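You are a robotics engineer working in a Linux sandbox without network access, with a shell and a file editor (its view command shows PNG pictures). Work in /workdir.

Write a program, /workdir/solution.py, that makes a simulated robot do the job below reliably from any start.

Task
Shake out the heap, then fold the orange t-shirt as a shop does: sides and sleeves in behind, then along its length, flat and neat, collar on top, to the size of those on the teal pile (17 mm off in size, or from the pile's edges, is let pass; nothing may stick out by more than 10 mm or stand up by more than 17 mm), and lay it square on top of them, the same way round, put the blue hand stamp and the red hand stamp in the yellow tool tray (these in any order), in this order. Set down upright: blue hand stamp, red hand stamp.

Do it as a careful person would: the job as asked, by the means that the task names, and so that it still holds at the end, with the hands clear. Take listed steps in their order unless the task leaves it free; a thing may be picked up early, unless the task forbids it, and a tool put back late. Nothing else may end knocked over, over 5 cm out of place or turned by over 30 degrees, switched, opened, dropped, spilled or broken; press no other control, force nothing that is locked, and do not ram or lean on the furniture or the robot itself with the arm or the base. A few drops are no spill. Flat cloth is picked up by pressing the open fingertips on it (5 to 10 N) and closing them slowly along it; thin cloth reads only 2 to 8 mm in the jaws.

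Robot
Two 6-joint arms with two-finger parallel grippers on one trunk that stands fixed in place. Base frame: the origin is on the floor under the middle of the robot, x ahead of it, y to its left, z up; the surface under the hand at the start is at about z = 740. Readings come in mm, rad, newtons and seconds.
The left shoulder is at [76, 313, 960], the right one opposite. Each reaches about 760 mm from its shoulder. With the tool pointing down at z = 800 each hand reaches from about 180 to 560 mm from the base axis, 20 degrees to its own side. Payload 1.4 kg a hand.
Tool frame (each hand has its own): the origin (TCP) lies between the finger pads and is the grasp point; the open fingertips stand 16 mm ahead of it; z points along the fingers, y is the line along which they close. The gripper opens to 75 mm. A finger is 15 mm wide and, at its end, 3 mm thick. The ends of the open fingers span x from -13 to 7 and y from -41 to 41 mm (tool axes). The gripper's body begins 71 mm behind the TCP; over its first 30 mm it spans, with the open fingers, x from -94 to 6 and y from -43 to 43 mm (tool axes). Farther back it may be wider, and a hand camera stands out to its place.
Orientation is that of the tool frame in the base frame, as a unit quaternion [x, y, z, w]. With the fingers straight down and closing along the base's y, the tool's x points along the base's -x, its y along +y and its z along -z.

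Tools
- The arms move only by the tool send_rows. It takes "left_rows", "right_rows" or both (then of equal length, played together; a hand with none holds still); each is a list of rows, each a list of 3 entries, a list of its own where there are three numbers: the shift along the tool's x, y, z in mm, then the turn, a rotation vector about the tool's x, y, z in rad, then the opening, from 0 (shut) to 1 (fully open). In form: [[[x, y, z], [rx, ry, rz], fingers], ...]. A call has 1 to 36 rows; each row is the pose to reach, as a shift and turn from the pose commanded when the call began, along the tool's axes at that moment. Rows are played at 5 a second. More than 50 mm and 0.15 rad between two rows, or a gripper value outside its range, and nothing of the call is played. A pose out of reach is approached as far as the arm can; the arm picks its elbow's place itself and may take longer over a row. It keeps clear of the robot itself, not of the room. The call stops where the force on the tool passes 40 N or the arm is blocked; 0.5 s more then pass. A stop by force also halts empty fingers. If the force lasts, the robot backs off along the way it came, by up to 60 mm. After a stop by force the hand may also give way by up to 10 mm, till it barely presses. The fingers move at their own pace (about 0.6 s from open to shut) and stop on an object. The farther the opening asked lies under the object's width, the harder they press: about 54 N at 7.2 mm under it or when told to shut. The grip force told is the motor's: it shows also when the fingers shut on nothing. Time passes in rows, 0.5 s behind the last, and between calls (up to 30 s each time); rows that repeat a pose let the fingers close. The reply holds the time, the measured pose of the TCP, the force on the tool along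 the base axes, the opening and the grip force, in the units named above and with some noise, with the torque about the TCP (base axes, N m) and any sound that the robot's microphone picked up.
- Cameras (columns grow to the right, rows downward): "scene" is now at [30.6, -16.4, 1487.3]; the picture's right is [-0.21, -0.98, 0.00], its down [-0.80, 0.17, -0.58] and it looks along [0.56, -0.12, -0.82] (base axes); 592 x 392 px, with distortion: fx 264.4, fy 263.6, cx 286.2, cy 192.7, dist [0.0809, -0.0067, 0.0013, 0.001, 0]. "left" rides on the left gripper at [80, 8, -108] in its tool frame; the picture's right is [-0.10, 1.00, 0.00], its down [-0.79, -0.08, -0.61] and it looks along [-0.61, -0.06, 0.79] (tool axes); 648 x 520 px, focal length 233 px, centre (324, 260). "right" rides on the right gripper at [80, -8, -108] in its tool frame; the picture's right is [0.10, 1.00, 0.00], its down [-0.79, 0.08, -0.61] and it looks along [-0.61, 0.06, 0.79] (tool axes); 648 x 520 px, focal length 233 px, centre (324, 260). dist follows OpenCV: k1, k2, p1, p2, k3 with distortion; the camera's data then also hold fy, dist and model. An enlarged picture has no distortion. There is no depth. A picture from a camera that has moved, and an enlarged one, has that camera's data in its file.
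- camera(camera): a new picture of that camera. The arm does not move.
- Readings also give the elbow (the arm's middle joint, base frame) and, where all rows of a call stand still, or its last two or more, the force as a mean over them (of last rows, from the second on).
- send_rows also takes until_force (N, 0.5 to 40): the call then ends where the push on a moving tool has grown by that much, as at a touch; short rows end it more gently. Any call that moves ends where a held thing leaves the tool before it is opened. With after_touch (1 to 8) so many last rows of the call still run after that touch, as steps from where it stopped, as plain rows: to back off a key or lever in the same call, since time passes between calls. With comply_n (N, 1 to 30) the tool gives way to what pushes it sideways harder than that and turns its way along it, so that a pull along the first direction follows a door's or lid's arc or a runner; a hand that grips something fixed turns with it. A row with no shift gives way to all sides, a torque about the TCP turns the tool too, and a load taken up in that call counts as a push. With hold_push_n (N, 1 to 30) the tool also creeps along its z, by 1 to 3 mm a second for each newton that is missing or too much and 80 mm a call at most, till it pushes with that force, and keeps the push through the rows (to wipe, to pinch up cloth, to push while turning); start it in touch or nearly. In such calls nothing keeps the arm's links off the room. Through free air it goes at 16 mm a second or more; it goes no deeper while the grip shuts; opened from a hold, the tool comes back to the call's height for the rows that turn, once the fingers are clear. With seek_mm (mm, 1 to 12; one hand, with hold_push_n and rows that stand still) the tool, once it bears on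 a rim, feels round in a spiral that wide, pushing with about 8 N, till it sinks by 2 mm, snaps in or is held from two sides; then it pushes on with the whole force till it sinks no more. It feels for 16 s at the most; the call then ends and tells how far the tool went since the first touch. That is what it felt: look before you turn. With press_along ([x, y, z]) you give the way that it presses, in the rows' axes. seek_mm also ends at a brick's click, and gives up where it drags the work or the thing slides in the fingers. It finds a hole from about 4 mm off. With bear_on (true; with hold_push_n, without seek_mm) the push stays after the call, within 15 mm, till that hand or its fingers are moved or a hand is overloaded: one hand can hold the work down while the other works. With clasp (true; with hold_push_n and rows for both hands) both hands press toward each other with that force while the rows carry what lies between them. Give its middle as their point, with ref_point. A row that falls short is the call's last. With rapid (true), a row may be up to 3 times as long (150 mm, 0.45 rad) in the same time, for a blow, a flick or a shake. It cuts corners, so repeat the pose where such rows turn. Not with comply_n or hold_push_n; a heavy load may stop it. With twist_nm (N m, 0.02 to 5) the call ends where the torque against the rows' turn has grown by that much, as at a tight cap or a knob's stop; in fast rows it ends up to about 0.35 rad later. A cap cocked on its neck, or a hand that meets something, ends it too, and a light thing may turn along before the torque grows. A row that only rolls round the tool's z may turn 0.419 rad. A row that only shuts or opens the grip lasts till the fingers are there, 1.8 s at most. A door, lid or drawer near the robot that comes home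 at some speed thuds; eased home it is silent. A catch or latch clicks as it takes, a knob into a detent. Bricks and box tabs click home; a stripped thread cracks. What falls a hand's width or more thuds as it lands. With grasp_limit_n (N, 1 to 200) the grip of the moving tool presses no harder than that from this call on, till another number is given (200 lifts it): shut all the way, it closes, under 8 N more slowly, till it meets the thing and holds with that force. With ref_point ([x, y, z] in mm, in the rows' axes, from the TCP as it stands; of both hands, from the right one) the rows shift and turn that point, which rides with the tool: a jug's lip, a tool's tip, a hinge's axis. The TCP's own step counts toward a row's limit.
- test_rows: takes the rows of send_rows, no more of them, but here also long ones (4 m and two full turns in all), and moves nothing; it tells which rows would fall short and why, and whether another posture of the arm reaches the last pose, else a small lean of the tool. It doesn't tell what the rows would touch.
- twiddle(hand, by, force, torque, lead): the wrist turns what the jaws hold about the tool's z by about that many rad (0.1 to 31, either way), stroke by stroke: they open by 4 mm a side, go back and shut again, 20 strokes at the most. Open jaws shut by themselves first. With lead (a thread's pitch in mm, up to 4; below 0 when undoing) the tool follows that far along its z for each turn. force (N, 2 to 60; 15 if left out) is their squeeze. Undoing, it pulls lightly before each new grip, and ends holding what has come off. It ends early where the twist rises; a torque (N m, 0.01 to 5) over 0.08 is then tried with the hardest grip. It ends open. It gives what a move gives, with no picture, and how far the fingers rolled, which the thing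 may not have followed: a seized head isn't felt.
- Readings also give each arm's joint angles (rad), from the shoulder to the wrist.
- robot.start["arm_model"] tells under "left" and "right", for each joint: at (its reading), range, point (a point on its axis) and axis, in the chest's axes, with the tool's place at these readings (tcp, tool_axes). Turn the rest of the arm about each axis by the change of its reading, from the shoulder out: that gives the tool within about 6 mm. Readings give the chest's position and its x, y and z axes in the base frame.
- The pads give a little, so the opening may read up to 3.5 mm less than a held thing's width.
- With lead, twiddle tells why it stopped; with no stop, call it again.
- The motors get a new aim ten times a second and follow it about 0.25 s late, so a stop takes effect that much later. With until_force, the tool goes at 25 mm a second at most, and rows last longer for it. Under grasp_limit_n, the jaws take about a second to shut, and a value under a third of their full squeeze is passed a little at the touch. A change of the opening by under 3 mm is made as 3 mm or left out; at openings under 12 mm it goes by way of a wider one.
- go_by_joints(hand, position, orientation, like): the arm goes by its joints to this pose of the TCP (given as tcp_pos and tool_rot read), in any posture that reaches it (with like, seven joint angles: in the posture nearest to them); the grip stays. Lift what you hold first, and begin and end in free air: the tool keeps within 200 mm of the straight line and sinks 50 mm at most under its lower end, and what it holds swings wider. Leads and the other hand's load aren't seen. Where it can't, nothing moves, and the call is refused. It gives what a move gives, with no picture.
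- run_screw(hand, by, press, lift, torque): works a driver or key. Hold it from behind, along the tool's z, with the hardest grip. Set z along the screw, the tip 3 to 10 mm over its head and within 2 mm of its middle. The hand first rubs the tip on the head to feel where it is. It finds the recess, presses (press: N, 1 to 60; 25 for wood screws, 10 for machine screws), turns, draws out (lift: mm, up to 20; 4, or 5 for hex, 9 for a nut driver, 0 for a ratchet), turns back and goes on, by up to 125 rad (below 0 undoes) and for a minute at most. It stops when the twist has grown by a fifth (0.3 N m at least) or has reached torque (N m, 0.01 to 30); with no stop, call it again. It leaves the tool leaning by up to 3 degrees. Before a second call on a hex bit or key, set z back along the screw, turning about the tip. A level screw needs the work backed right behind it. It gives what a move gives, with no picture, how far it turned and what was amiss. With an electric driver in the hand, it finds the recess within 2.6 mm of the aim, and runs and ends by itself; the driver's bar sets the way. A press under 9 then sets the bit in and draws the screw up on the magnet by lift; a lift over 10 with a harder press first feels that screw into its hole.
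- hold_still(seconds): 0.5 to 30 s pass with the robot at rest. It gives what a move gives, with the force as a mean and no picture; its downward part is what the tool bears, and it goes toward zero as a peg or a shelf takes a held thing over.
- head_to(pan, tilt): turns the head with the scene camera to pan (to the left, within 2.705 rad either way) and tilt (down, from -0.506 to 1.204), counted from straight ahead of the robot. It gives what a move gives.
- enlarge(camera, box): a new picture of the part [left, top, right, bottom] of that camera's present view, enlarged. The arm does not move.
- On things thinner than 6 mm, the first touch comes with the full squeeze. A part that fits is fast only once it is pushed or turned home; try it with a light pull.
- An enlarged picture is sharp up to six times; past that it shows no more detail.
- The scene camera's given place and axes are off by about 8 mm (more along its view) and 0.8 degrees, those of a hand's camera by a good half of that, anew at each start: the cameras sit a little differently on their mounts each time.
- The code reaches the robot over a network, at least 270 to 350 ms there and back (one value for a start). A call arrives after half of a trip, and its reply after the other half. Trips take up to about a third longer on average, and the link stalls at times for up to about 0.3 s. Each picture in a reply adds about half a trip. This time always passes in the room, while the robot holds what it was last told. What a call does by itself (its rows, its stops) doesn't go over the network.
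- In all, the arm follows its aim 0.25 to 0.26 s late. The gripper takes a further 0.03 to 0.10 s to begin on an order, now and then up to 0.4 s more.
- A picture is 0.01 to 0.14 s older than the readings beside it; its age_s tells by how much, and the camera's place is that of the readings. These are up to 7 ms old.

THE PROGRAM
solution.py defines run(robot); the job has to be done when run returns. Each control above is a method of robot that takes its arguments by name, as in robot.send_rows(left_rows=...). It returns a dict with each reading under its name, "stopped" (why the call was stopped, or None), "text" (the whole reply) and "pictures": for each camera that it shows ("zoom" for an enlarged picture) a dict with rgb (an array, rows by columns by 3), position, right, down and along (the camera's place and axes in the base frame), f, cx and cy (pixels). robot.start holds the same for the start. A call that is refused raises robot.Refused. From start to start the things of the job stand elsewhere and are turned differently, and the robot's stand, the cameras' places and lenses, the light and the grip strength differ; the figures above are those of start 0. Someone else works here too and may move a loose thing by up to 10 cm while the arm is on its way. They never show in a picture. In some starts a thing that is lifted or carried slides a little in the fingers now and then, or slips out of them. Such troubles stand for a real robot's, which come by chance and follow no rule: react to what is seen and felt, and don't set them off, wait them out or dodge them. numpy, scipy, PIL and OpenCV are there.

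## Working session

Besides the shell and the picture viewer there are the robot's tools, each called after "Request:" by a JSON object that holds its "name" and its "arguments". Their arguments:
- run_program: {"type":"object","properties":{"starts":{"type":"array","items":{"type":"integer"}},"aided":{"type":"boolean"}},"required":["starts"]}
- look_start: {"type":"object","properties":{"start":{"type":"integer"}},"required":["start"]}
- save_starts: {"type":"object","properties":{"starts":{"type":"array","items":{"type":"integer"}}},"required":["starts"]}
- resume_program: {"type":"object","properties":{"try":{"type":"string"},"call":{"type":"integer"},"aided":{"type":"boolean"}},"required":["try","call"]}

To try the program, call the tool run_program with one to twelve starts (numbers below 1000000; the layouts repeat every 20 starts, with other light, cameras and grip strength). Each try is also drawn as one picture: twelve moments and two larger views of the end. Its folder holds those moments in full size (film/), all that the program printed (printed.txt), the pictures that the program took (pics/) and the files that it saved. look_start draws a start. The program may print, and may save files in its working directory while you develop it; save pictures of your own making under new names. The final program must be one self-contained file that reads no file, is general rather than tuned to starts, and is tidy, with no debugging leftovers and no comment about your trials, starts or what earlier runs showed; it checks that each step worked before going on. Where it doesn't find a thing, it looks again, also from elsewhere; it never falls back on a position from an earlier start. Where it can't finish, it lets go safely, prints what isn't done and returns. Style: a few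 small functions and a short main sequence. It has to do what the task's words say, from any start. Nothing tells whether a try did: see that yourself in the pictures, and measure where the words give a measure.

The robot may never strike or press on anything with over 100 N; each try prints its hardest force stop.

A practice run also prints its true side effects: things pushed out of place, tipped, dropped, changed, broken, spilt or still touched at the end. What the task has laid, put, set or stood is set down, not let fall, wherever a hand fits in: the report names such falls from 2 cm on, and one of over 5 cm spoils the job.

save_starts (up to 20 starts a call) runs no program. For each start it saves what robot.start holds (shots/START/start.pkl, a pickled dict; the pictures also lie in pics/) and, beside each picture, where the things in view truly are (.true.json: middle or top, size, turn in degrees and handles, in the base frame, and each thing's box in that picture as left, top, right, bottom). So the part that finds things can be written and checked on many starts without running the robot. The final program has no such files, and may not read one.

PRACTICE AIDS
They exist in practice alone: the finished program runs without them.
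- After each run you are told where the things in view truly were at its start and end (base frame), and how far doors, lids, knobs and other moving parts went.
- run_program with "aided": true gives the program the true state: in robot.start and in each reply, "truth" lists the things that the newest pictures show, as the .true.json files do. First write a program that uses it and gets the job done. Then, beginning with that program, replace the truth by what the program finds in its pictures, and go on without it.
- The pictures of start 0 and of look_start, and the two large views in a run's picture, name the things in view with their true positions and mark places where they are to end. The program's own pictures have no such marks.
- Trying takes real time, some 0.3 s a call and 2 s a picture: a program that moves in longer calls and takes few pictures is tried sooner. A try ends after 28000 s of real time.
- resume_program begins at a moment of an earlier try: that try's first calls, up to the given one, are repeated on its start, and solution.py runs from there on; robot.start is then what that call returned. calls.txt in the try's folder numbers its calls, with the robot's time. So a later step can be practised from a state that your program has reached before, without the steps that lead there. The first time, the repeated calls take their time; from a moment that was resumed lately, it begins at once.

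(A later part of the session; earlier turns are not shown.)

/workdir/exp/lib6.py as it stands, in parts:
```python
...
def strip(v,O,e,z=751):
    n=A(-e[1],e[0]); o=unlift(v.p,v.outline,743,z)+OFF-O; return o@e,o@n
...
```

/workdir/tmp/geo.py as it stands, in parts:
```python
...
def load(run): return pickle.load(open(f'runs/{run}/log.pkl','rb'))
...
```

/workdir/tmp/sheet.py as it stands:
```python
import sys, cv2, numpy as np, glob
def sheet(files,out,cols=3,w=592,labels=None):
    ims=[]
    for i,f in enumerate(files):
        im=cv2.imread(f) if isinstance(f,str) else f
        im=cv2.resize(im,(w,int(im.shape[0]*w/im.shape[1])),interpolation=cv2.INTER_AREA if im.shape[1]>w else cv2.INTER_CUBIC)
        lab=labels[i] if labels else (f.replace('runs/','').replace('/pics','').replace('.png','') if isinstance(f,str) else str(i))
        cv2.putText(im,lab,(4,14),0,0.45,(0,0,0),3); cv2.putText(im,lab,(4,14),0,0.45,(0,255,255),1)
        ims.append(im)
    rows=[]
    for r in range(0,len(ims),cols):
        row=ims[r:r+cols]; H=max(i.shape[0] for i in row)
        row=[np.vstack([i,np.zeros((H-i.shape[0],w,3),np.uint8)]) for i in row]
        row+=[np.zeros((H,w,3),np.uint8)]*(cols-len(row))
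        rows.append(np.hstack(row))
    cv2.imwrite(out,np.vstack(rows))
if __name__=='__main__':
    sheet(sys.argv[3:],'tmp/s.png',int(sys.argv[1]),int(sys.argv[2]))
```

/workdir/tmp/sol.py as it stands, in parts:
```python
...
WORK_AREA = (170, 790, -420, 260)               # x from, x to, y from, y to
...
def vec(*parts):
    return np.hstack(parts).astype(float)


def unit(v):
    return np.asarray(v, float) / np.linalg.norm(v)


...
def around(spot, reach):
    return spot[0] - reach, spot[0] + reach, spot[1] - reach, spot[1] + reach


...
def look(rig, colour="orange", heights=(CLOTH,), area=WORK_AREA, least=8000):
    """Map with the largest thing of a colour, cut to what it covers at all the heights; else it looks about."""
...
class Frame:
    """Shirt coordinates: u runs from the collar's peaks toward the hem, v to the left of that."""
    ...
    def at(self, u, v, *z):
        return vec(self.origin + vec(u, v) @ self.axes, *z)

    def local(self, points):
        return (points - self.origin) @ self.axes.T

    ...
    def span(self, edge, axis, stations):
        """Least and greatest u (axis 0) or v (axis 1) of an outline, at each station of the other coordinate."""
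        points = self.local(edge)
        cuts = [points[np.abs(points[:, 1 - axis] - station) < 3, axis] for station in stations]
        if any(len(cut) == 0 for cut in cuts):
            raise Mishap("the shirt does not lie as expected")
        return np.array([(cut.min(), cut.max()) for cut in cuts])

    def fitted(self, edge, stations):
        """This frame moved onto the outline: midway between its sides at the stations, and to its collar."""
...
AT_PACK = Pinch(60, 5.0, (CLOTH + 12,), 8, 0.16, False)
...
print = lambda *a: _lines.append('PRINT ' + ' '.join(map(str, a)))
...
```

```bash
cd /workdir; for s in 200 201 204 205 208 211 213 216 218 219; do echo "== $s"; grep -E "^\s+(square|final|grip |raised hem|land:)" runs/064_start$s/log.txt | cut -c1-150 | sed -e 's/side \[.*//' ; done; python3 tmp/k13.py 064
```

```text
== 200
      raised hem 273.46 sides [-82.7  70.7]
      grip 86.42 hem at [ 61.9  75.6  66.9 -77.7] size 236.23 177.39
      land: 16.25 -4.47 turned 0.05 
      square [[225, 107], [46, 68], [64, -89], [256, -77]] neck [ 51. -18.] z 824.00 top 875.00
      land: 2.82 1.53 turned 0.10 
      square [[210, 107], [30, 69], [47, -87], [237, -77]] neck [ 33. -16.] z 825.00 top 876.00
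      land: 1.25 1.54 turned 0.10 
      square [[209, 107], [27, 68], [45, -88], [235, -77]] neck [ 31. -17.] z 824.00 top 874.00
      land: -3.29 7.52 turned 0.09 
      square [[208, 106], [27, 70], [32, -85], [230, -78]] neck [ 28. -19.] z 811.00 top 854.00
      square [[216, 108], [14, 75], [19, -89], [232, -79]] neck [ 24. -18.] z 806.00 top 830.00
      final [1.6 7.  4.5 7.3] [[ 15.  17.  29.  29.  24.  20.  14.   2.   4.   5.   7.]
      square [[220, 107], [8, 73], [19, -91], [235, -78]] neck [ 22. -20.] z 803.00 top 823.00
== 201
      raised hem 272.49 sides [-79.4  77.4]
      grip 80.64 hem at [ 57.4  74.9  59.9 -81.9] size 233.77 169.49
      land: 11.69 -1.00 turned 0.16 
      square [[222, 103], [33, 46], [43, -72], [251, -69]] neck [ 53. -31.] z 823.00 top 872.00
      land: 10.55 4.94 turned 0.09 
      square [[230, 103], [37, 61], [35, -58], [245, -73]] neck [ 51. -18.] z 823.00 top 870.00
      land: -0.59 4.88 turned 0.06 
      square [[222, 100], [23, 57], [23, -62], [234, -75]] neck [ 38. -21.] z 823.00 top 870.00
      land: -5.88 9.32 turned 0.07 
      square [[219, 99], [23, 72], [11, -56], [229, -77]] neck [ 48. -20.] z 810.00 top 847.00
      square [[222, 98], [19, 77], [21, -77], [230, -76]] neck [ 49. -14.] z 807.00 top 836.00
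      final [ 5.5 16.   1.   1.5] [[ 16.  12.   9.  19.  28.  36.  22.   7.  12.   9.   8.]
      square [[225, 98], [13, 78], [15, -75], [234, -76]] neck [ 48. -13.] z 804.00 top 825.00
== 204
      raised hem 284.04 sides [-90.   68.3]
      grip 80.96 hem at [ 55.7  78.3  62.2 -79.9] size 235.29 169.39
      land: -0.97 -8.82 turned -0.06 
      square [[229, 91], [40, 84], [35, -62], [220, -95]] neck [38.  9.] z 826.00 top 877.00
      land: 15.73 -2.63 turned -0.01 
      square [[233, 102], [45, 87], [51, -63], [244, -85]] neck [48. 14.] z 825.00 top 878.00
      land: 1.71 -0.06 turned 0.01 
      square [[219, 104], [30, 86], [36, -63], [232, -82]] neck [33. 14.] z 825.00 top 878.00
      land: -2.47 2.90 turned -0.00 
      square [[219, 104], [16, 83], [28, -59], [225, -84]] neck [30. 13.] z 811.00 top 846.00
      square [[220, 103], [18, 97], [22, -73], [229, -83]] neck [27. 13.] z 807.00 top 836.00
      final [3.3 7.7 0.7 2.5] [[ 17.  14.  10.  10.  20.  26.  28.  20.   6.   6.   5.]
      square [[220, 103], [13, 94], [16, -74], [232, -83]] neck [24. 13.] z 803.00 top 823.00
== 205
      raised hem 265.38 sides [-88.6  83. ]
      grip 77.22 hem at [ 52.1  82.3  58.3 -89.2] size 229.01 183.04
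      land: 8.05 -2.14 turned 0.13 
      square [[214, 106], [27, 90], [46, -88], [241, -88]] neck [ 29. -19.] z 820.00 top 880.00
      land: 9.39 2.33 turned 0.03 
      square [[225, 106], [37, 103], [43, -75], [238, -90]] neck [31. -6.] z 819.00 top 880.00
      land: -0.73 3.83 turned 0.04 
      square [[212, 108], [26, 101], [33, -78], [231, -89]] neck [20. -7.] z 819.00 top 879.00
      land: -5.90 9.97 turned 0.00 
      square [[212, 105], [15, 102], [15, -74], [224, -90]] neck [13. -6.] z 807.00 top 839.00
      square [[212, 108], [12, 105], [18, -92], [224, -88]] neck [ 8. -2.] z 804.00 top 826.00
      final [-0.9  4.9 -3.4  8.8] [[ 11.   7.   4.  11.  12.  12.  11.   8.   1.   1.   6.]
      square [[214, 107], [13, 103], [18, -94], [229, -87]] neck [ 8. -3.] z 802.00 top 819.00
== 208
      raised hem 268.91 sides [-79.9  83. ]
      grip 75.39 hem at [ 51.1  84.   55.7 -78.9] size 228.40 177.12
      land: 6.86 -6.63 turned 0.05 
      square [[229, 90], [39, 68], [41, -88], [236, -85]] neck [ 33. -10.] z 824.00 top 880.00
      land: 0.99 -2.15 turned 0.04 
      square [[223, 92], [32, 69], [34, -86], [230, -83]] neck [27. -8.] z 823.00 top 878.00
      land: -3.51 3.63 turned 0.03 
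      square [[221, 92], [23, 68], [15, -82], [225, -84]] neck [25. -7.] z 809.00 top 842.00
      square [[26, 102], [9, -70], [223, -84], [225, 92]] neck [15. 10.] z 805.00 top 830.00
      final [-0.3 12.4 -2.8  2.8] [[ 11.   9.   4.   0.   9.  14.  16.  17.  15.  10.  11.]
      square [[17, 96], [8, -72], [224, -82], [227, 92]] neck [13. 11.] z 802.00 top 823.00
== 211
      raised hem 258.24 sides [-77.1  86.2]
      grip 87.34 hem at [ 57.5  75.7  73.2 -86.9] size 240.39 176.02
      land: 7.16 -4.03 turned -0.04 
      square [[243, 53], [37, 77], [54, -84], [233, -92]] neck [ 44. -26.] z 822.00 top 889.00
      land: 0.02 -0.97 turned -0.08 
      square [[235, 55], [27, 78], [47, -85], [228, -90]] neck [ 36. -27.] z 822.00 top 889.00
      land: -1.98 1.96 turned -0.13 
      square [[217, 68], [25, 77], [22, -79], [225, -88]] neck [ 33. -18.] z 811.00 top 849.00
      square [[224, 65], [26, 79], [33, -101], [224, -91]] neck [ 32. -10.] z 809.00 top 840.00
      final [ 6.6 -7.7 10.5 -2.2] [[ 12.   7.  17.  23.  30.  29.  12.  13.  14.  15.  18.]
      square [[223, 74], [18, 72], [32, -102], [227, -90]] neck [28. -8.] z 805.00 top 830.00
== 213
      raised hem 278.62 sides [-84.3  78.7]
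      grip 71.70 hem at [ 43.6  72.7  55.8 -89.8] size 228.40 188.84
      land: 4.86 8.86 turned -0.01 
      square [[234, 94], [41, 87], [41, -68], [224, -94]] neck [ 32. -10.] z 819.00 top 877.00
      land: 13.98 -0.02 turned -0.02 
      square [[244, 84], [50, 82], [46, -75], [229, -106]] neck [ 38. -14.] z 819.00 top 876.00
      land: 1.13 1.27 turned 0.01 
      square [[225, 88], [32, 81], [35, -81], [224, -103]] neck [ 22. -16.] z 818.00 top 874.00
      land: -3.89 3.33 turned -0.01 
      square [[222, 89], [18, 80], [1, -60], [220, -102]] neck [ 15. -16.] z 807.00 top 840.00
      square [[224, 89], [15, 95], [18, -95], [222, -102]] neck [ 12. -13.] z 804.00 top 826.00
      final [ 0.7 -5.1 -4.4  0.4] [[  8.   2.  12.  15.  17.  14.  14.  10.   1.  10.   9.]
      square [[226, 89], [17, 98], [14, -95], [224, -101]] neck [ 12. -13.] z 802.00 top 820.00
== 216
      raised hem 272.26 sides [-76.   93.1]
      grip 86.06 hem at [ 60.3  81.1  67.8 -87.9] size 237.95 176.08
      land: 10.05 -1.58 turned 0.04 
      square [[30, 80], [53, -92], [234, -93], [235, 93]] neck [32.  1.] z 822.00 top 883.00
      land: -0.37 -0.08 turned 0.07 
      square [[19, 81], [43, -92], [225, -93], [225, 92]] neck [21.  0.] z 822.00 top 882.00
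      land: -3.36 2.91 turned 0.07 
      square [[15, 80], [29, -95], [224, -95], [223, 91]] neck [13. -1.] z 808.00 top 843.00
      square [[14, 85], [19, -93], [224, -95], [223, 91]] neck [10.  4.] z 805.00 top 829.00
      final [-4.2  0.1 -0.7 -6.6] [[  6.   5.  -4.   7.  10.  12.   9.   8.   5.  -3.   9.]
      square [[12, 86], [17, -92], [225, -94], [225, 91]] neck [8. 4.] z 802.00 top 821.00
== 218
      raised hem 264.85 sides [-76.3  89.7]
      grip 80.86 hem at [ 58.1  79.6  59.7 -86.4] size 233.37 181.99
      land: 14.29 5.97 turned 0.02 
      square [[240, 88], [42, 101], [46, -83], [240, -88]] neck [32. -4.] z 819.00 top 871.00
      land: -1.03 7.55 turned 0.06 
      square [[220, 93], [25, 96], [31, -87], [229, -84]] neck [16. -8.] z 820.00 top 873.00
      land: -3.60 10.55 turned 0.06 
      square [[219, 93], [13, 96], [18, -86], [227, -84]] neck [11. -8.] z 807.00 top 839.00
      square [[219, 93], [5, 100], [19, -99], [227, -84]] neck [ 3. -6.] z 804.00 top 831.00
      final [-1.7  2.5 -2.4  5.1] [[ 11.   2.   4.   6.   7.   8.   4.   3.   1.   2.   3.]
      square [[222, 92], [4, 100], [14, -99], [228, -83]] neck [ 2. -7.] z 801.00 top 820.00
== 219
      raised hem 276.13 sides [-95.5  64.6]
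      grip 61.87 hem at [ 40.4  84.3  39.4 -75.8] size 219.31 178.64
      land: -1.47 23.09 turned 0.08 
      square [[208, 120], [11, 76], [48, -63], [226, -66]] neck [36. -6.] z 818.00 top 874.00
      land: 9.62 0.56 turned 0.03 
      square [[26, 62], [53, -78], [230, -91], [231, 96]] neck [ 45. -20.] z 818.00 top 876.00
      land: 0.51 2.05 turned 0.03 
      square [[16, 61], [43, -80], [223, -90], [220, 98]] neck [ 34. -22.] z 818.00 top 875.00
      land: -3.31 1.71 turned 0.01 
      square [[16, 60], [29, -82], [220, -92], [217, 97]] neck [ 30. -15.] z 809.00 top 842.00
      square [[11, 80], [29, -92], [220, -92], [220, 97]] neck [24. -7.] z 805.00 top 830.00
      final [ 2.5  1.6 -8.   8.1] [[ 16.  15.  17.  26.  22.  19.  24.  11.   4.  10.   5.]
      square [[5, 77], [26, -89], [224, -91], [222, 97]] neck [22. -7.] z 803.00 top 823.00
064 200 [ 3.  3.  9. 13.] [ 8.  8.  8. 10.] [10.  6.  7.] [[220, 107], [8, 73], [19, -91], [235, -78]] neck [ 22. -20.] z 803.00 top 823.00
064 201 [ 7. 12.  5.  7.] [12. 16.  3.  5.] [18.  1.  2.] tarting the shirt again: the shirt does not lie square on the pile
064 204 [5. 4. 5. 8.] [11.  7.  3.  7.] [10.  2.  2.] [[220, 103], [13, 94], [16, -74], [232, -83]] neck [24. 13.] z 803.00 top 823.00
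064 205 [ 1.  1.  0. 15.] [ 7.  7. -1. 12.] [ 9.  9. -3.] [[214, 107], [13, 103], [18, -94], [229, -87]] neck [ 8. -3.] z 802.00 top 819.00
064 208 [1. 8. 1. 9.] [ 7. 14. -1.  7.] [15.  2. -1.] [[17, 96], [8, -72], [224, -82], [227, 92]] neck [13. 11.] z 802.00 top 823.00
064 211 [  9. -12.  15.   4.] [14. -7. 14.  2.] [-3. -2.  6.] [[223, 74], [18, 72], [32, -102], [227, -90]] neck [28. -8.] z 805.00 top 830.00
064 213 [ 3. -9. -0.  6.] [ 9. -5. -3.  5.] [ 2. -2. -3.] [[226, 89], [17, 98], [14, -95], [224, -101]] neck [ 12. -13.] z 802.00 top 820.00
064 216 [-3. -4.  3. -1.] [ 2.  1.  2. -3.] [ 4. -9.  1.] [[12, 86], [17, -92], [225, -94], [225, 91]] neck [8. 4.] z 802.00 top 821.00
064 218 [ 1. -1.  2. 11.] [ 6.  3. -1.  9.] [ 7.  3. -2.] [[222, 92], [4, 100], [14, -99], [228, -83]] neck [ 2. -7.] z 801.00 top 820.00
064 219 [ 4. -2. -4. 14.] [ 9.  3. -6. 11.] [ 4. -0. -6.] [[5, 77], [26, -89], [224, -91], [222, 97]] neck [22. -7.] z 803.00 top 823.00
```

```bash
cd /workdir; cat tmp/k10.py; python3 tmp/k10.py 064 final; ls tmp/*.png | head
```

```text
"""k10.py RUN name z: top-down views aligned to the hem half's/pile's frame"""
import sys,re,glob,pickle,os; sys.path.insert(0,'tmp')
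from sol import *
class Fake(Rig):
    def __init__(s): pass
    def call(s,name,**k): return s.reply
tiles=[]
for d in sorted(glob.glob(f'runs/{sys.argv[1]}_start*')):
    L=pickle.load(open(d+'/log.pkl','rb')); S=pickle.load(open(d+'/rig.pkl','rb'))
    keys=sorted(k for k in S if k!='scene'); rig=Fake(); vars(rig).update(pickle.loads(S[keys[-1]])[0]); rig.scene=S['scene']
    kept=[pickle.loads(S[k])[1] for k in keys]; K=[k for k in kept if 'hem' in k]
    if not K: continue
    K=K[0]; col=[]
    for name in sys.argv[2:]:
        fs=sorted(glob.glob(d+f'/*_z_{name}.png'))
        if not fs: col.append(np.zeros((300,270,3),np.uint8)); continue
        n=int(os.path.basename(fs[0])[:3])+1; rig.reply=L[n][1]; pic=head_picture(rig,WORK_AREA)
        onp=name in('left','final')
        if onp:
            p=[t for t in L[n][1]['truth'] if 'teal t' in t['name']][0] if 'truth' in L[n][1] else None
            fr=Frame(*K['pile']); z=806
        else:
            fr=Frame(*K['frame']); fr=fr.moved(fr.local(K['hem'])[:,0].mean()-50,0); z=756
        u,v=np.meshgrid(np.arange(-35,265.),np.arange(-135,135.),indexing='ij')
        P=fr.origin+np.stack([u,v],-1)@fr.axes
        im=cv2.remap(pic['rgb'],project(pic,np.dstack([P,np.full(u.shape,z)])).astype(np.float32),None,1)[...,::-1].copy()
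        cv2.rectangle(im,(41,35),(229,264),(255,255,0),1); cv2.putText(im,d[-3:]+' '+name,(2,12),0,0.45,(255,255,255),1)
        if not onp:
            for q in fr.local(K['hem']): cv2.circle(im,(int(q[1]+135),int(q[0]+35)),3,(255,0,0),-1)
        col.append(im)
    tiles.append(np.vstack(col))
while len(tiles)%6: tiles.append(tiles[0]*0)
cv2.imwrite('tmp/s.png',np.vstack([np.hstack(tiles[i:i+6]) for i in range(0,len(tiles),6)]))
tmp/o.png
tmp/s.png
tmp/s1.png
tmp/sheet0.png
tmp/sheet1.png
```

```bash
cd /workdir; python3 tmp/k10.py 064 over pack final; echo ok
```

```text
ok
```

View /workdir/tmp/s.png

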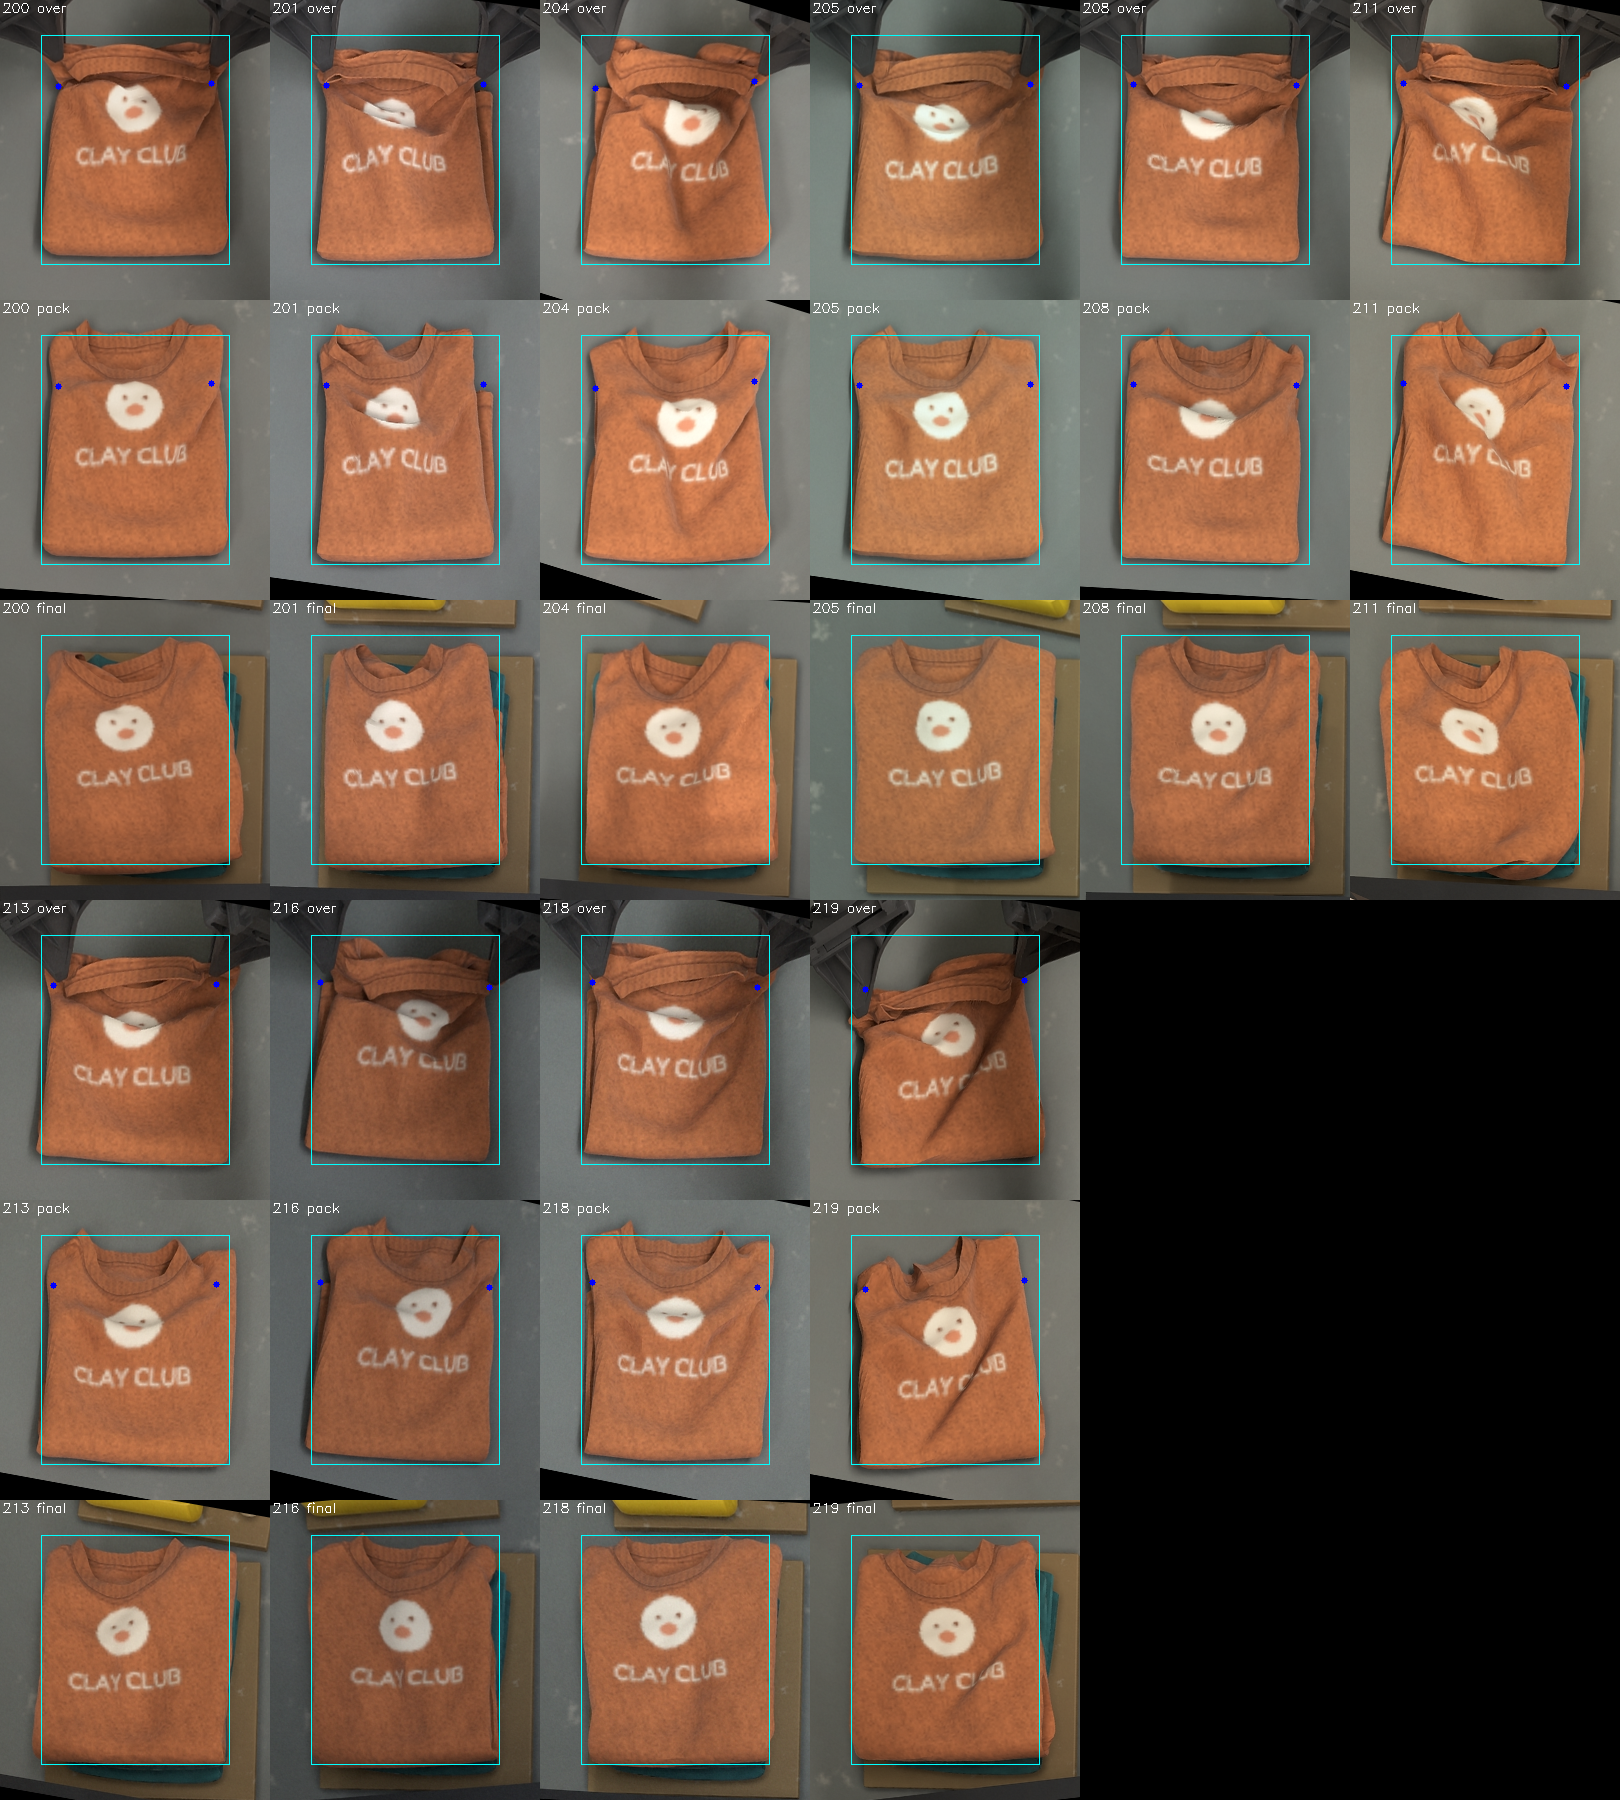

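```bash
cd /workdir; grep -E "pinched|register|PRINT" runs/064_start217/log.txt | head -24 | cut -c1-200; echo; grep -E "pinched|register|PRINT" runs/064_start214/log.txt | head -34 | cut -c1-200; python3 tmp/sheet.py 8 200 $(ls runs/064_start217/*_pinch.png | head -3) $(ls runs/064_start217/*_laid.png | head -13) $(ls runs/064_start214/*_pinch.png | head -3) $(ls runs/064_start214/*_laid.png | head -13) $(ls runs/064_start201/*_laid.png | tail -n +3| head -16)
```

```text
      register left [  9. -27.] differ 0.084 offset [0. 0. 5.] hand off spot [-10.2  28.9]
      register left [-7.5  9. ] differ 0.070 offset [  9. -27.   5.] hand off spot [ 4.8 -2.6]
      pinched left miss [-2.5 -0.1] z 755.17 gap 0.00 offset [  3.8 -20.7   5. ] view 0.29 knack 0 push 12.90
      register left [-1.5 -3. ] differ 0.050 offset [  3.8 -20.7   5. ] hand off spot [ 4.1 -2.9]
      pinched left miss [-4.1  2.9] z 753.83 gap 0.00 offset [  2.2 -23.7   5. ] view 0.29 knack 1 push 11.50
PRINT Mishap in pinch: the left hand did not get hold of the cloth
      register left [ 21. -12.] differ 0.049 offset [  2.2 -23.7   5. ] hand off spot [-23.3  14.8]
      register left [-4.5  1.5] differ 0.059 offset [ 23.2 -35.7   5. ] hand off spot [-3.6 -0.4]
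      pinched left miss [ 5. -0.] z 756.82 gap 0.00 offset [ 20.1 -34.7   5. ] view 0.22 knack 2 push 11.00
      pinched left miss [-8.4 14.4] z 755.09 gap 0.00 offset [ 20.1 -34.7   5. ] view 0.28 knack 3 push 7.50
PRINT Mishap in pinch: the left hand did not get hold of the cloth
      pinched left miss [ 0.6 -0. ] z 759.64 gap 1.70 offset [ 20.1 -34.7   5. ] view 0.25 knack 4 push 15.00
      register right [ 6.  10.5] differ 0.020 offset [0. 0. 0.] hand off spot [ -6.1 -12.8]
      register right [0.  1.5] differ 0.022 offset [ 6.  10.5 -0.9] hand off spot [-1.5 -0.3]
      pinched right miss [1.5 0.3] z 747.93 gap 5.90 offset [ 6.  12.  -0.9] view 0.99 knack 0 push 5.00
      register left [-18.  36.] differ 0.080 offset [ 20.1 -34.7   5. ] hand off spot [ 12.8 -33.6]
      register left [ 4.5 12. ] differ 0.018 offset [2.1 1.3 5. ] hand off spot [ -9.5 -18.9]
      register left [-6.  6.] differ 0.041 offset [5.3 9.7 5. ] hand off spot [  8.7 -10.9]
      pinched left miss [-6.3  8.5] z 747.12 gap 2.00 offset [ 1.7 13.3  5. ] view 0.40 knack 4 push 10.00
      register left [  0. -12.] differ 0.020 offset [ 1.7 13.3  0. ] hand off spot [4.2 9.4]
      register left [0. 3.] differ 0.053 offset [1.7 1.3 2.5] hand off spot [-5.5  1.1]
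      pinched left miss [ 5.5 -1.1] z 747.97 gap 2.30 offset [1.7 4.3 2.5] view 0.65 knack 4 push 10.20
      register left [ 1.5 -7.5] differ 0.019 offset [1.7 4.3 0. ] hand off spot [2.2 8.3]
      register left [0.  1.5] differ 0.022 offset [ 3.2 -3.2  1.5] hand off spot [-2.7 -0. ]

      register left [-10.5 -25.5] differ 0.045 offset [0. 0. 5.] hand off spot [ 8.4 28.3]
      register left [ 1.5 -3. ] differ 0.046 offset [-10.5 -25.5   5. ] hand off spot [-0.8  9.4]
      register left [ 4.5 -3. ] differ 0.052 offset [ -9.4 -27.6   5. ] hand off spot [-5.2  5.5]
      pinched left miss [ 3.4 -4.3] z 767.76 gap 0.00 offset [ -6.8 -29.4   5. ] view 0.30 knack 0 push 13.10
      register left [ 4.5 -3. ] differ 0.040 offset [ -6.8 -29.4   5. ] hand off spot [-2.7 -0.3]
      pinched left miss [2.7 0.3] z 753.69 gap 0.00 offset [ -2.2 -32.4   5. ] view 0.26 knack 1 push 11.70
PRINT Mishap in pinch: the left hand did not get hold of the cloth
      pinched left miss [ 1.9 -2.6] z 755.61 gap 0.00 offset [ -2.2 -32.4   5. ] view 0.24 knack 2 push 15.60
      pinched left miss [-8.1 13.2] z 753.91 gap 0.00 offset [ -2.2 -32.4   5. ] view 0.25 knack 3 push 6.30
PRINT Mishap in pinch: the left hand did not get hold of the cloth
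      pinched left miss [ 2.3 -2.7] z 754.89 gap 0.00 offset [ -2.2 -32.4   5. ] view 0.25 knack 4 push 14.30
      pinched left miss [1.2 0.8] z 757.82 gap 4.10 offset [ -2.2 -32.4   5. ] view 0.26 knack 5 push 7.80
      register right [-13.5   0. ] differ 0.016 offset [0. 0. 0.] hand off spot [12.3 -4.7]
      register right [0. 0.] differ 0.021 offset [-13.5   0.    0. ] hand off spot [0.4 2.6]
      pinched right miss [-0.4 -2.6] z 746.76 gap 6.20 offset [-13.5   0.    0. ] view 0.99 knack 0 push 2.30
      register left [-9. 18.] differ 0.074 offset [ -2.2 -32.4   5. ] hand off spot [ 16.6 -27.2]
      register left [-9. 12.] differ 0.058 offset [-11.2 -14.4   5. ] hand off spot [  9.1 -18.1]
      register left [-10.5  18. ] differ 0.118 offset [-17.6  -6.    5. ] hand off spot [ 12.5 -19.6]
      pinched left miss [-8.3 12.4] z 753.59 gap 1.10 offset [-23.9   4.8   5. ] view 0.40 knack 5 push 10.90
      register left [-4.5 18. ] differ 0.155 offset [-23.9   4.8   5. ] hand off spot [  0.9 -18.4]
      register left [-1.5  6. ] differ 0.181 offset [-28.4  22.8   5. ] hand off spot [ -0.5 -10.7]
      register left [ -9. -27.] differ 0.177 offset [-29.4  27.    5. ] hand off spot [ 9.1 23.7]
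      pinched left miss [ -5.5 -12.9] z 755.69 gap 1.10 offset [-34.8  10.8   5. ] view 0.39 knack 6 push 12.20
      register right [-1.5 22.5] differ 0.066 offset [-13.5   0.    0. ] hand off spot [ -0.1 -22.7]
      register right [-1.5  0. ] differ 0.050 offset [-15.   22.5   1.4] hand off spot [ 0.8 -0.2]
      pinched right miss [-0.8  0.2] z 745.83 gap 3.20 offset [-16.5  22.5   1.4] view 0.66 knack 0 push 13.80
PRINT Starting the shirt again: the cloth slipped from the fingers
      register left [ 21.  -13.5] differ 0.024 offset [-34.8  10.8   0. ] hand off spot [-18.6   9.7]
      register left [-4.5  1.5] differ 0.054 offset [-13.8  -2.7   4.5] hand off spot [-0.4 -1.5]
      pinched left miss [0.4 1.5] z 755.23 gap 4.60 offset [-18.3  -1.2   4.5] view 0.81 knack 6 push 11.00
      register right [ 7.5 -4.5] differ 0.027 offset [-15.   11.2   0. ] hand off spot [-7.3  2.8]
      register right [0. 0.] differ 0.036 offset [-7.5  6.8 -2.5] hand off spot [-1.4  0. ]
      pinched right miss [ 1.4 -0. ] z 746.20 gap 4.10 offset [-7.5  6.8 -2.5] view 0.83 knack 0 push 6.00
      register left [ 7.5 -1.5] differ 0.085 offset [-18.3  -1.2   3.8] hand off spot [-7.4  2. ]
```

View /workdir/tmp/s.png

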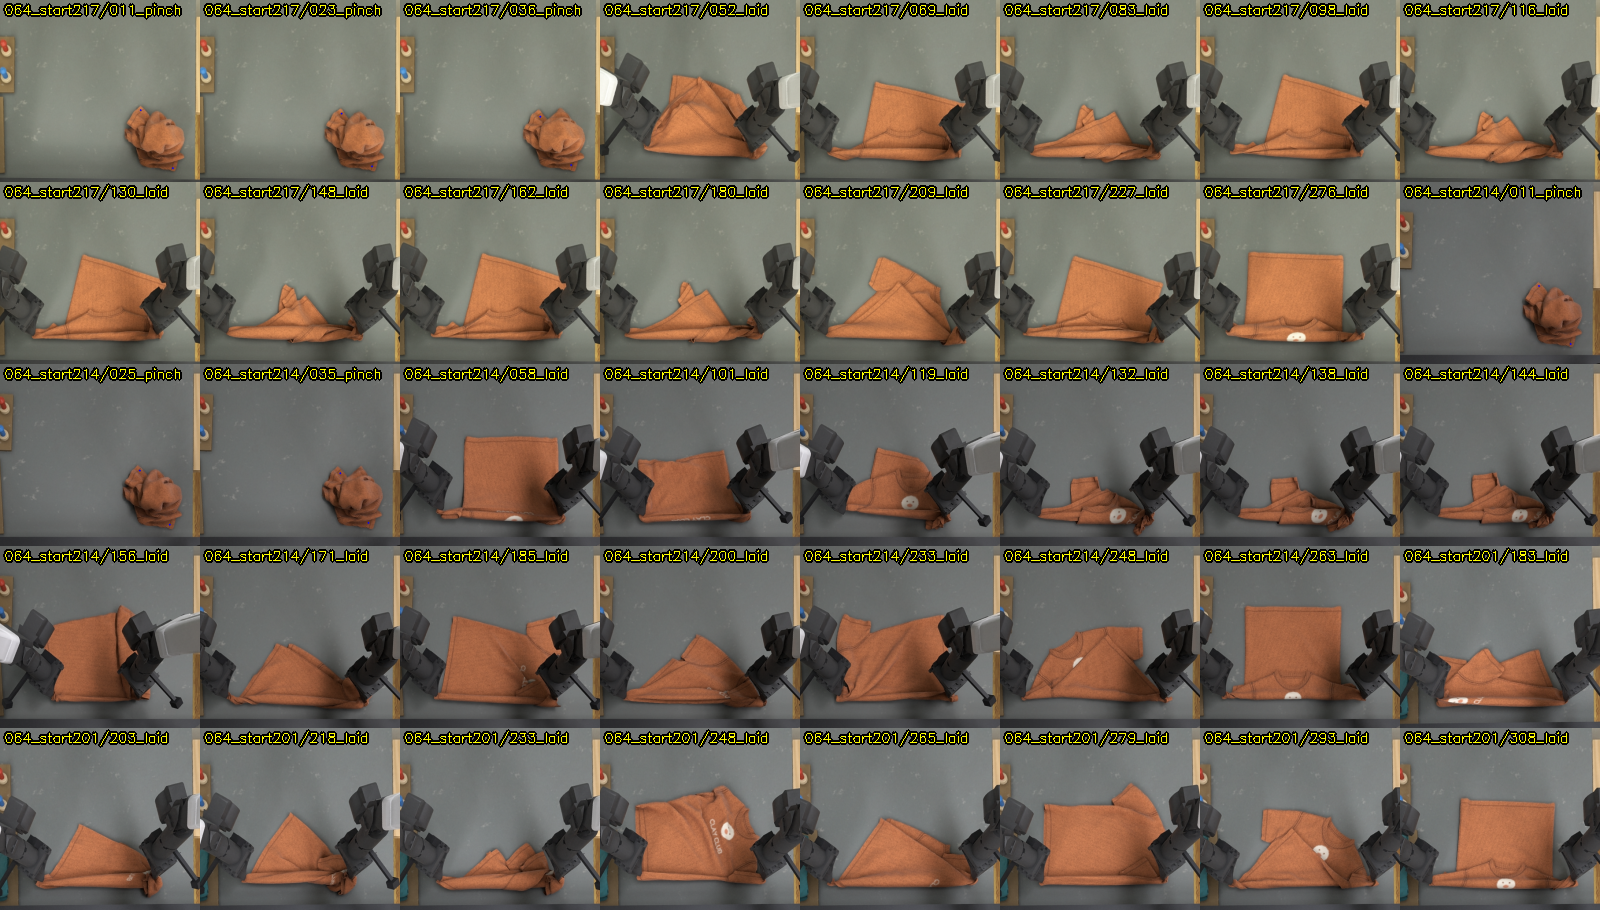

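```bash
cd /workdir; ls runs/064_start217/pics | head -20; sed -n 1,60p runs/064_start217/log.txt | cut -c1-170 | grep -v "^\[" | sed -n 12,50p
```

```text
000_left.json
000_left.png
000_right.json
000_right.png
000_scene.json
000_scene.png
002_left.json
002_left.png
003_right.json
003_right.png
007_scene.json
007_scene.png
008_zoom.json
008_zoom.png
009_zoom.json
009_zoom.png
010_zoom.json
010_zoom.png
011_zoom.json
011_zoom.png
        r goal [ 217. -329.  772.] z [-0.3  0.4 -0.9] err [-0.4 -2.9  2.5] F [-0.7 -0.4  0.3] gap 38.0
        l goal [ 403. -203.  706.] z [ 0.2 -0.6 -0.8] err [ 11.2 -14.5  50.5] F [-4.2  5.3 14.3] gap 38.0
      register left [  9. -27.] differ 0.084 offset [0. 0. 5.] hand off spot [-10.2  28.9]
        l goal [ 402. -199.  706.] z [ 0.2 -0.6 -0.8] err [ 10.5 -13.8  46.4] F [-1.5  3.9 12.9] gap 38.0
      register left [-7.5  9. ] differ 0.070 offset [  9. -27.   5.] hand off spot [ 4.8 -2.6]
        l goal [ 417. -219.  746.] z [ 0.2 -0.6 -0.8] err [9.3 1.2 9.5] F [ 3.1 -3.   2.9] gap 0.0
      pinched left miss [-2.5 -0.1] z 755.17 gap 0.00 offset [  3.8 -20.7   5. ] view 0.29 knack 0 push 12.90
        l goal [ 410. -222.  770.] z [ 0.3 -0.6 -0.8] err [ -3.7   4.9 -13.8] F [ 2.2 -3.7 -1.4] gap 38.0
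        l goal [ 404. -213.  704.] z [ 0.3 -0.5 -0.8] err [  8.6 -15.4  49. ] F [ 0.1  0.4 11.5] gap 38.0
      register left [-1.5 -3. ] differ 0.050 offset [  3.8 -20.7   5. ] hand off spot [ 4.1 -2.9]
        l goal [ 415. -224.  744.] z [ 0.3 -0.6 -0.8] err [-6.8 -4.4  9.7] F [-4.1  4.5  5.2] gap 0.0
      pinched left miss [-4.1  2.9] z 753.83 gap 0.00 offset [  2.2 -23.7   5. ] view 0.29 knack 1 push 11.50
PRINT Mishap in pinch: the left hand did not get hold of the cloth
        l goal [310. 540. 965.] z [ 0.2  0.2 -1. ] err [ 0.8 -1.1  0.6] F [-2.4 -2.3 -1.7] gap 74.9
        r goal [ 305. -400.  965.] z [ 0.3 -0.1 -1. ] err [-0.9  0.9 -0.9] F [-1.  -1.3  0.6] gap 74.9
      truth [[320, -331, 741], [311, -259, 741], [410, -202, 744], [239, -307, 741]] neck [338.0, -168.0, 745.0] open 0.20 top 851.00 rect [[265, -353, 744], [428, -207, 
        l goal [ 402. -222.  775.] z [ 0.1 -0.6 -0.8] err [ 2.4 -2.7 13.9] F [ 0.2 -1.1  0.9] gap 50.2
        r goal [ 222. -326.  773.] z [-0.2  0.4 -0.9] err [-0.7 -2.6  1.9] F [0.4 0.6 0. ] gap 50.2
        l goal [ 389. -205.  709.] z [ 0.1 -0.6 -0.8] err [ 10.2 -14.   51.9] F [-3.   5.6 16.3] gap 49.5
      register left [ 21. -12.] differ 0.049 offset [  2.2 -23.7   5. ] hand off spot [-23.3  14.8]
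        l goal [ 387. -205.  709.] z [ 0.1 -0.6 -0.8] err [  6.7 -15.9  48. ] F [-2.2  2.6 11. ] gap 49.8
      register left [-4.5  1.5] differ 0.059 offset [ 23.2 -35.7   5. ] hand off spot [-3.6 -0.4]
        l goal [ 400. -220.  749.] z [ 0.2 -0.7 -0.7] err [ 3.4 -2.1  8. ] F [ 3.2 -2.4  2.8] gap 0.0
      pinched left miss [ 5. -0.] z 756.82 gap 0.00 offset [ 20.1 -34.7   5. ] view 0.22 knack 2 push 11.00
        l goal [ 397. -225.  773.] z [ 0.4 -0.6 -0.7] err [-1.5  1.1 -2.2] F [ 0.1  1.2 -0.5] gap 49.8
        l goal [ 389. -211.  707.] z [ 0.4 -0.5 -0.8] err [ 18.4 -32.4  55.1] F [ 0.2 -1.1  7.3] gap 49.5
        l goal [ 380. -196.  707.] z [ 0.4 -0.5 -0.8] err [  7.9 -17.1  49.6] F [-2.8  5.1 13.9] gap 49.5
        l goal [ 387. -205.  707.] z [ 0.4 -0.5 -0.8] err [ 18.  -33.8  55.6] F [ 1.1 -1.5  7.5] gap 49.5
        l goal [ 396. -220.  747.] z [ 0.4 -0.5 -0.8] err [-1.1 -3.7  8.1] F [-3.8  6.3  0.9] gap 0.0
```

```bash
cd /workdir; cat tmp/k13.py; ls -d runs/06[0-4]* | sed 's/_start.*//' | uniq -c; grep -A2 -E "^\s+pack " runs/064_start211/log.txt | cut -c1-200;  grep -A4 -E "^\s+final " runs/064_start211/log.txt | cut -c1-200
```

```text
"""final measure on two planes vs truth"""
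import sys,re,glob,pickle,os; sys.path.insert(0,'tmp')
from sol import *
from builtins import print
class Fake(Rig):
    def __init__(s): pass
    def call(s,name,**k): return s.reply
for run in sys.argv[1:]:
  for d in sorted(glob.glob(f'runs/{run}_start*')):
    fs=sorted(glob.glob(d+'/*_z_final.png'))
    if not fs: continue
    L=pickle.load(open(d+'/log.pkl','rb')); S=pickle.load(open(d+'/rig.pkl','rb'))
    keys=sorted(k for k in S if k!='scene'); rig=Fake(); vars(rig).update(pickle.loads(S[keys[-1]])[0]); rig.scene=S['scene']
    K=[k for k in (pickle.loads(S[k])[1] for k in keys) if 'hem' in k][-1]; pile=Frame(*K['pile'])
    n=int(os.path.basename(fs[-1])[:3]); rig.reply=L[n][1]; out=[]
    for hs in ((804,),(797,812)):
        v=look(rig,heights=hs,area=around(pile.at(114,0),180)); p=pile.local(v.edge)
        out.append((vec(np.percentile(p,1,0),np.percentile(p,99,0))-(0,-94.5,229,94.5)).round())
    mid=vec(np.median(pile.span(v.edge,1,np.arange(50,191,10)),0)-(-94.5,94.5),np.median(pile.span(v.edge,0,np.arange(-60,61,10))[:,1])-229).round()
    print(d[5:8],d[-3:],*out,mid,[l.strip() for l in open(d+'/log.txt') if 'square' in l][-1][7:])
      1 runs/060
     12 runs/061
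     12 runs/062
     12 runs/063
     12 runs/064
      pack [578.8 -49.9] 3.22 length 240.39 [[  9.   7.  -2.  11.  24.  30.  17.  11.   2.  12.  26.]
 [233. 234. 237. 239. 242. 244. 243. 242. 240. 240. 238.]] 
 [[-91. -90. -88. -87. -85. -86. -87. -90. -90. -91. -92.]
      final [ 6.6 -7.7 10.5 -2.2] [[ 12.   7.  17.  23.  30.  29.  12.  13.  14.  15.  18.]
 [232. 234. 234. 235. 236. 236. 243. 243. 244. 240. 231.]] 
 [[-105. -106. -106. -105. -104. -102. -101. -101.  -99.  -97.  -95.]
 [  84.   85.   88.   91.   94.   98.   99.   98.   97.   95.   93.]]
      square [[223, 74], [18, 72], [32, -102], [227, -90]] neck [28. -8.] z 805.00 top 830.00
```

```bash
cd /workdir; cp solution.py tmp/sol.py; cat > tmp/k14.py <<'EOF'
"""pack and final shape metrics vs truth"""
import sys,re,glob,pickle,os; sys.path.insert(0,'tmp')
from sol import *
from builtins import print
class Fake(Rig):
    def __init__(s): pass
    def call(s,name,**k): return s.reply
for run in sys.argv[1:]:
  for d in sorted(glob.glob(f'runs/{run}_start*')):
    fs=sorted(glob.glob(d+'/*_z_final.png'))
    if not fs: continue
    L=pickle.load(open(d+'/log.pkl','rb')); S=pickle.load(open(d+'/rig.pkl','rb'))
    keys=sorted(k for k in S if k!='scene'); rig=Fake(); vars(rig).update(pickle.loads(S[keys[-1]])[0]); rig.scene=S['scene']
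    K=[k for k in (pickle.loads(S[k])[1] for k in keys) if 'hem' in k][0]; pile=Frame(*K['pile'])
    n=int(os.path.basename(fs[0])[:3]); 
    ps=sorted(glob.glob(d+'/*_z_pack.png')); m=int(os.path.basename(ps[0])[:3])+1
    rig.reply=L[m][1]; v=look(rig,heights=AT_PACK.heights,area=WORK_AREA); fr=Frame(*K['frame']).fitted(v.edge,np.arange(70,191,10))
    vs=np.arange(-60,61,10); fold=fr.span(v.edge,0,vs)[:,1]; p=fr.local(v.edge)
    sides=fr.span(v.edge,1,np.arange(70,191,10)); w=np.median(np.diff(sides)); ln=np.median(fold)
    sh=[fr.span(v.edge,0,[s*(w/2-18)])[0] for s in (-1,1)]
    pk=f"w {w:.0f} l {ln:.0f} sk {stats.theilslopes(fold,vs)[0]:+.2f} sh {sh[0][0]:3.0f} {sh[1][0]:3.0f} fo {sh[0][1]-ln:3.0f} {sh[1][1]-ln:3.0f}"
    rig.reply=L[n][1]; v=look(rig,heights=(804,),area=around(pile.at(114,0),180)); p=pile.local(v.edge)
    off=vec(np.percentile(p,1,0),np.percentile(p,99,0))-(2,-98.5,233,100.5)
    cs=[((p-c)@unit(vec(*o))).max() for c,o in (((0,-94.5),(-1,-1)),((0,94.5),(-1,1)),((229,-94.5),(1,-1)),((229,94.5),(1,1)))]
    f2=pile.span(v.edge,0,vs)[:,1]; s2=pile.span(v.edge,1,np.arange(50,191,10))
    bump=vec(np.median(s2[:,0])-p[:,1].min(),p[:,1].max()-np.median(s2[:,1]),p[:,0].max()-np.median(f2))
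    lines=open(d+'/log.txt').read().split('\n'); i=[k for k,l in enumerate(lines) if l.strip().startswith('final')][0]
    sq=[l.strip() for l in lines[i:] if l.strip().startswith('square')][0][7:]
    print(d[5:8],d[-3:],pk,'|',off.round().astype(int),'cor',np.round(cs).astype(int),'bump',bump.round().astype(int),re.sub(r'neck.*top','top',sq).replace(', ',','))
EOF
python3 tmp/k14.py 062 063 064
```

```text
062 t65 w 173 l 229 sk -0.05 sh   2   8 fo   1  -8 | [-1 20 -5 15] cor [-27  -1 -18  -2] bump [ 1 11  1] [[225,96],[14,108],[7,-75],[221,-78]] top 821.00
062 t68 w 174 l 228 sk -0.01 sh  13   9 fo   0  -1 | [-6 11 -3 16] cor [-26   1 -16   0] bump [ 7 12  1] [[229,96],[12,111],[28,-94],[223,-81]] top 823.00
062 t69 w 176 l 223 sk +0.02 sh  13   8 fo  -7  -2 | [10  5 -4  8] cor [-33 -12 -22   3] bump [3 7 5] [[232,99],[19,101],[42,-96],[217,-76]] top 827.00
062 t71 w 176 l 229 sk +0.01 sh  14   2 fo  -1   0 | [-2  9 -3 10] cor [-17  -5 -13   0] bump [2 4 1] [[223,102],[13,102],[15,-87],[227,-81]] top 821.00
062 t74 w 177 l 239 sk -0.06 sh   9  21 fo   1  -3 | [-5  7  4  6] cor [-23  -2 -10   0] bump [4 5 2] [[231,93],[9,102],[13,-85],[227,-80]] top 823.00
062 t78 w 169 l 235 sk +0.01 sh   7   6 fo  -3  -2 | [13 16  5 13] cor [-44 -19 -15   5] bump [11 14  2] [[231,100],[23,89],[17,-55],[237,-66]] top 829.00
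063 t87 w 178 l 233 sk -0.02 sh  14   5 fo   1  -3 | [2 5 0 3] cor [-15 -17  -6  -5] bump [2 3 1] [[231,90],[26,97],[15,-87],[231,-86]] top 820.00
063 t89 w 179 l 231 sk -0.01 sh  13  10 fo  -2  -2 | [-1 -1 -3 -8] cor [-23 -13  -7 -10] bump [5 4 2] [[225,86],[10,87],[20,-92],[224,-93]] top 821.00
063 t90 w 173 l 237 sk +0.04 sh   8  21 fo  -5   1 | [ 3 -1  1 -7] cor [-16 -22 -10  -3] bump [11  3  1] [[230,90],[14,77],[23,-101],[230,-84]] top 821.00
063 t92 w 175 l 225 sk +0.03 sh  -0  16 fo  -3   3 | [-1 -1 -6 -8] cor [-12 -19 -10 -10] bump [5 4 1] [[216,92],[10,78],[10,-93],[227,-83]] top 821.00
063 t95 w 174 l 241 sk +0.02 sh  14   6 fo  -6   0 | [ 9  3  5 -1] cor [-30 -18   0  -3] bump [9 7 1] [[237,86],[28,99],[15,-71],[233,-90]] top 824.00
064 200 w 177 l 237 sk -0.02 sh  12   4 fo  -0  -1 | [1 7 5 7] cor [-20 -21  -6   1] bump [2 7 1] [[220,107],[8,73],[19,-91],[235,-78]] top 823.00
064 201 w 169 l 234 sk -0.04 sh  -0  35 fo   2  -4 | [ 5 16  1  1] cor [-28 -21 -11  -2] bump [1 5 1] [[225,98],[13,78],[15,-75],[234,-76]] top 825.00
064 204 w 168 l 236 sk +0.00 sh  16   4 fo  -3  -4 | [3 8 1 2] cor [-28 -11  -6   0] bump [3 6 1] [[220,103],[13,94],[16,-74],[232,-83]] top 823.00
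064 205 w 183 l 230 sk -0.01 sh   5   8 fo  -2  -3 | [-1  5 -4  9] cor [-19  -4  -7   1] bump [3 3 1] [[214,107],[13,103],[18,-94],[229,-87]] top 819.00
064 208 w 176 l 230 sk +0.01 sh  12  16 fo   1  -1 | [-1 12 -3  3] cor [-26  -9 -14  -1] bump [1 6 1] [[17,96],[8,-72],[224,-82],[227,92]] top 823.00
064 211 w 176 l 241 sk +0.04 sh   9  26 fo  -6  -3 | [ 7 -8 11 -2] cor [-13 -29  -4 -18] bump [5 4 9] [[223,74],[18,72],[32,-102],[227,-90]] top 830.00
064 213 w 187 l 229 sk +0.01 sh   6   9 fo  -2  -2 | [ 1 -5 -4  0] cor [-17  -8  -2  -8] bump [8 7 1] [[226,89],[17,98],[14,-95],[224,-101]] top 820.00
064 216 w 175 l 238 sk -0.01 sh  18   9 fo  -1  -2 | [-5  0 -1 -7] cor [-12 -15  -6  -6] bump [3 6 2] [[12,86],[17,-92],[225,-94],[225,91]] top 821.00
064 218 w 182 l 233 sk -0.03 sh   7  12 fo  -2  -4 | [-1  3 -2  5] cor [-12  -2 -10  -5] bump [5 6 2] [[222,92],[4,100],[14,-99],[228,-83]] top 820.00
064 219 w 178 l 220 sk -0.02 sh  17  -9 fo  -0  -2 | [ 2  2 -8  8] cor [-23 -12 -10  -2] bump [ 2 12  1] [[5,77],[26,-89],[224,-91],[222,97]] top 823.00
```

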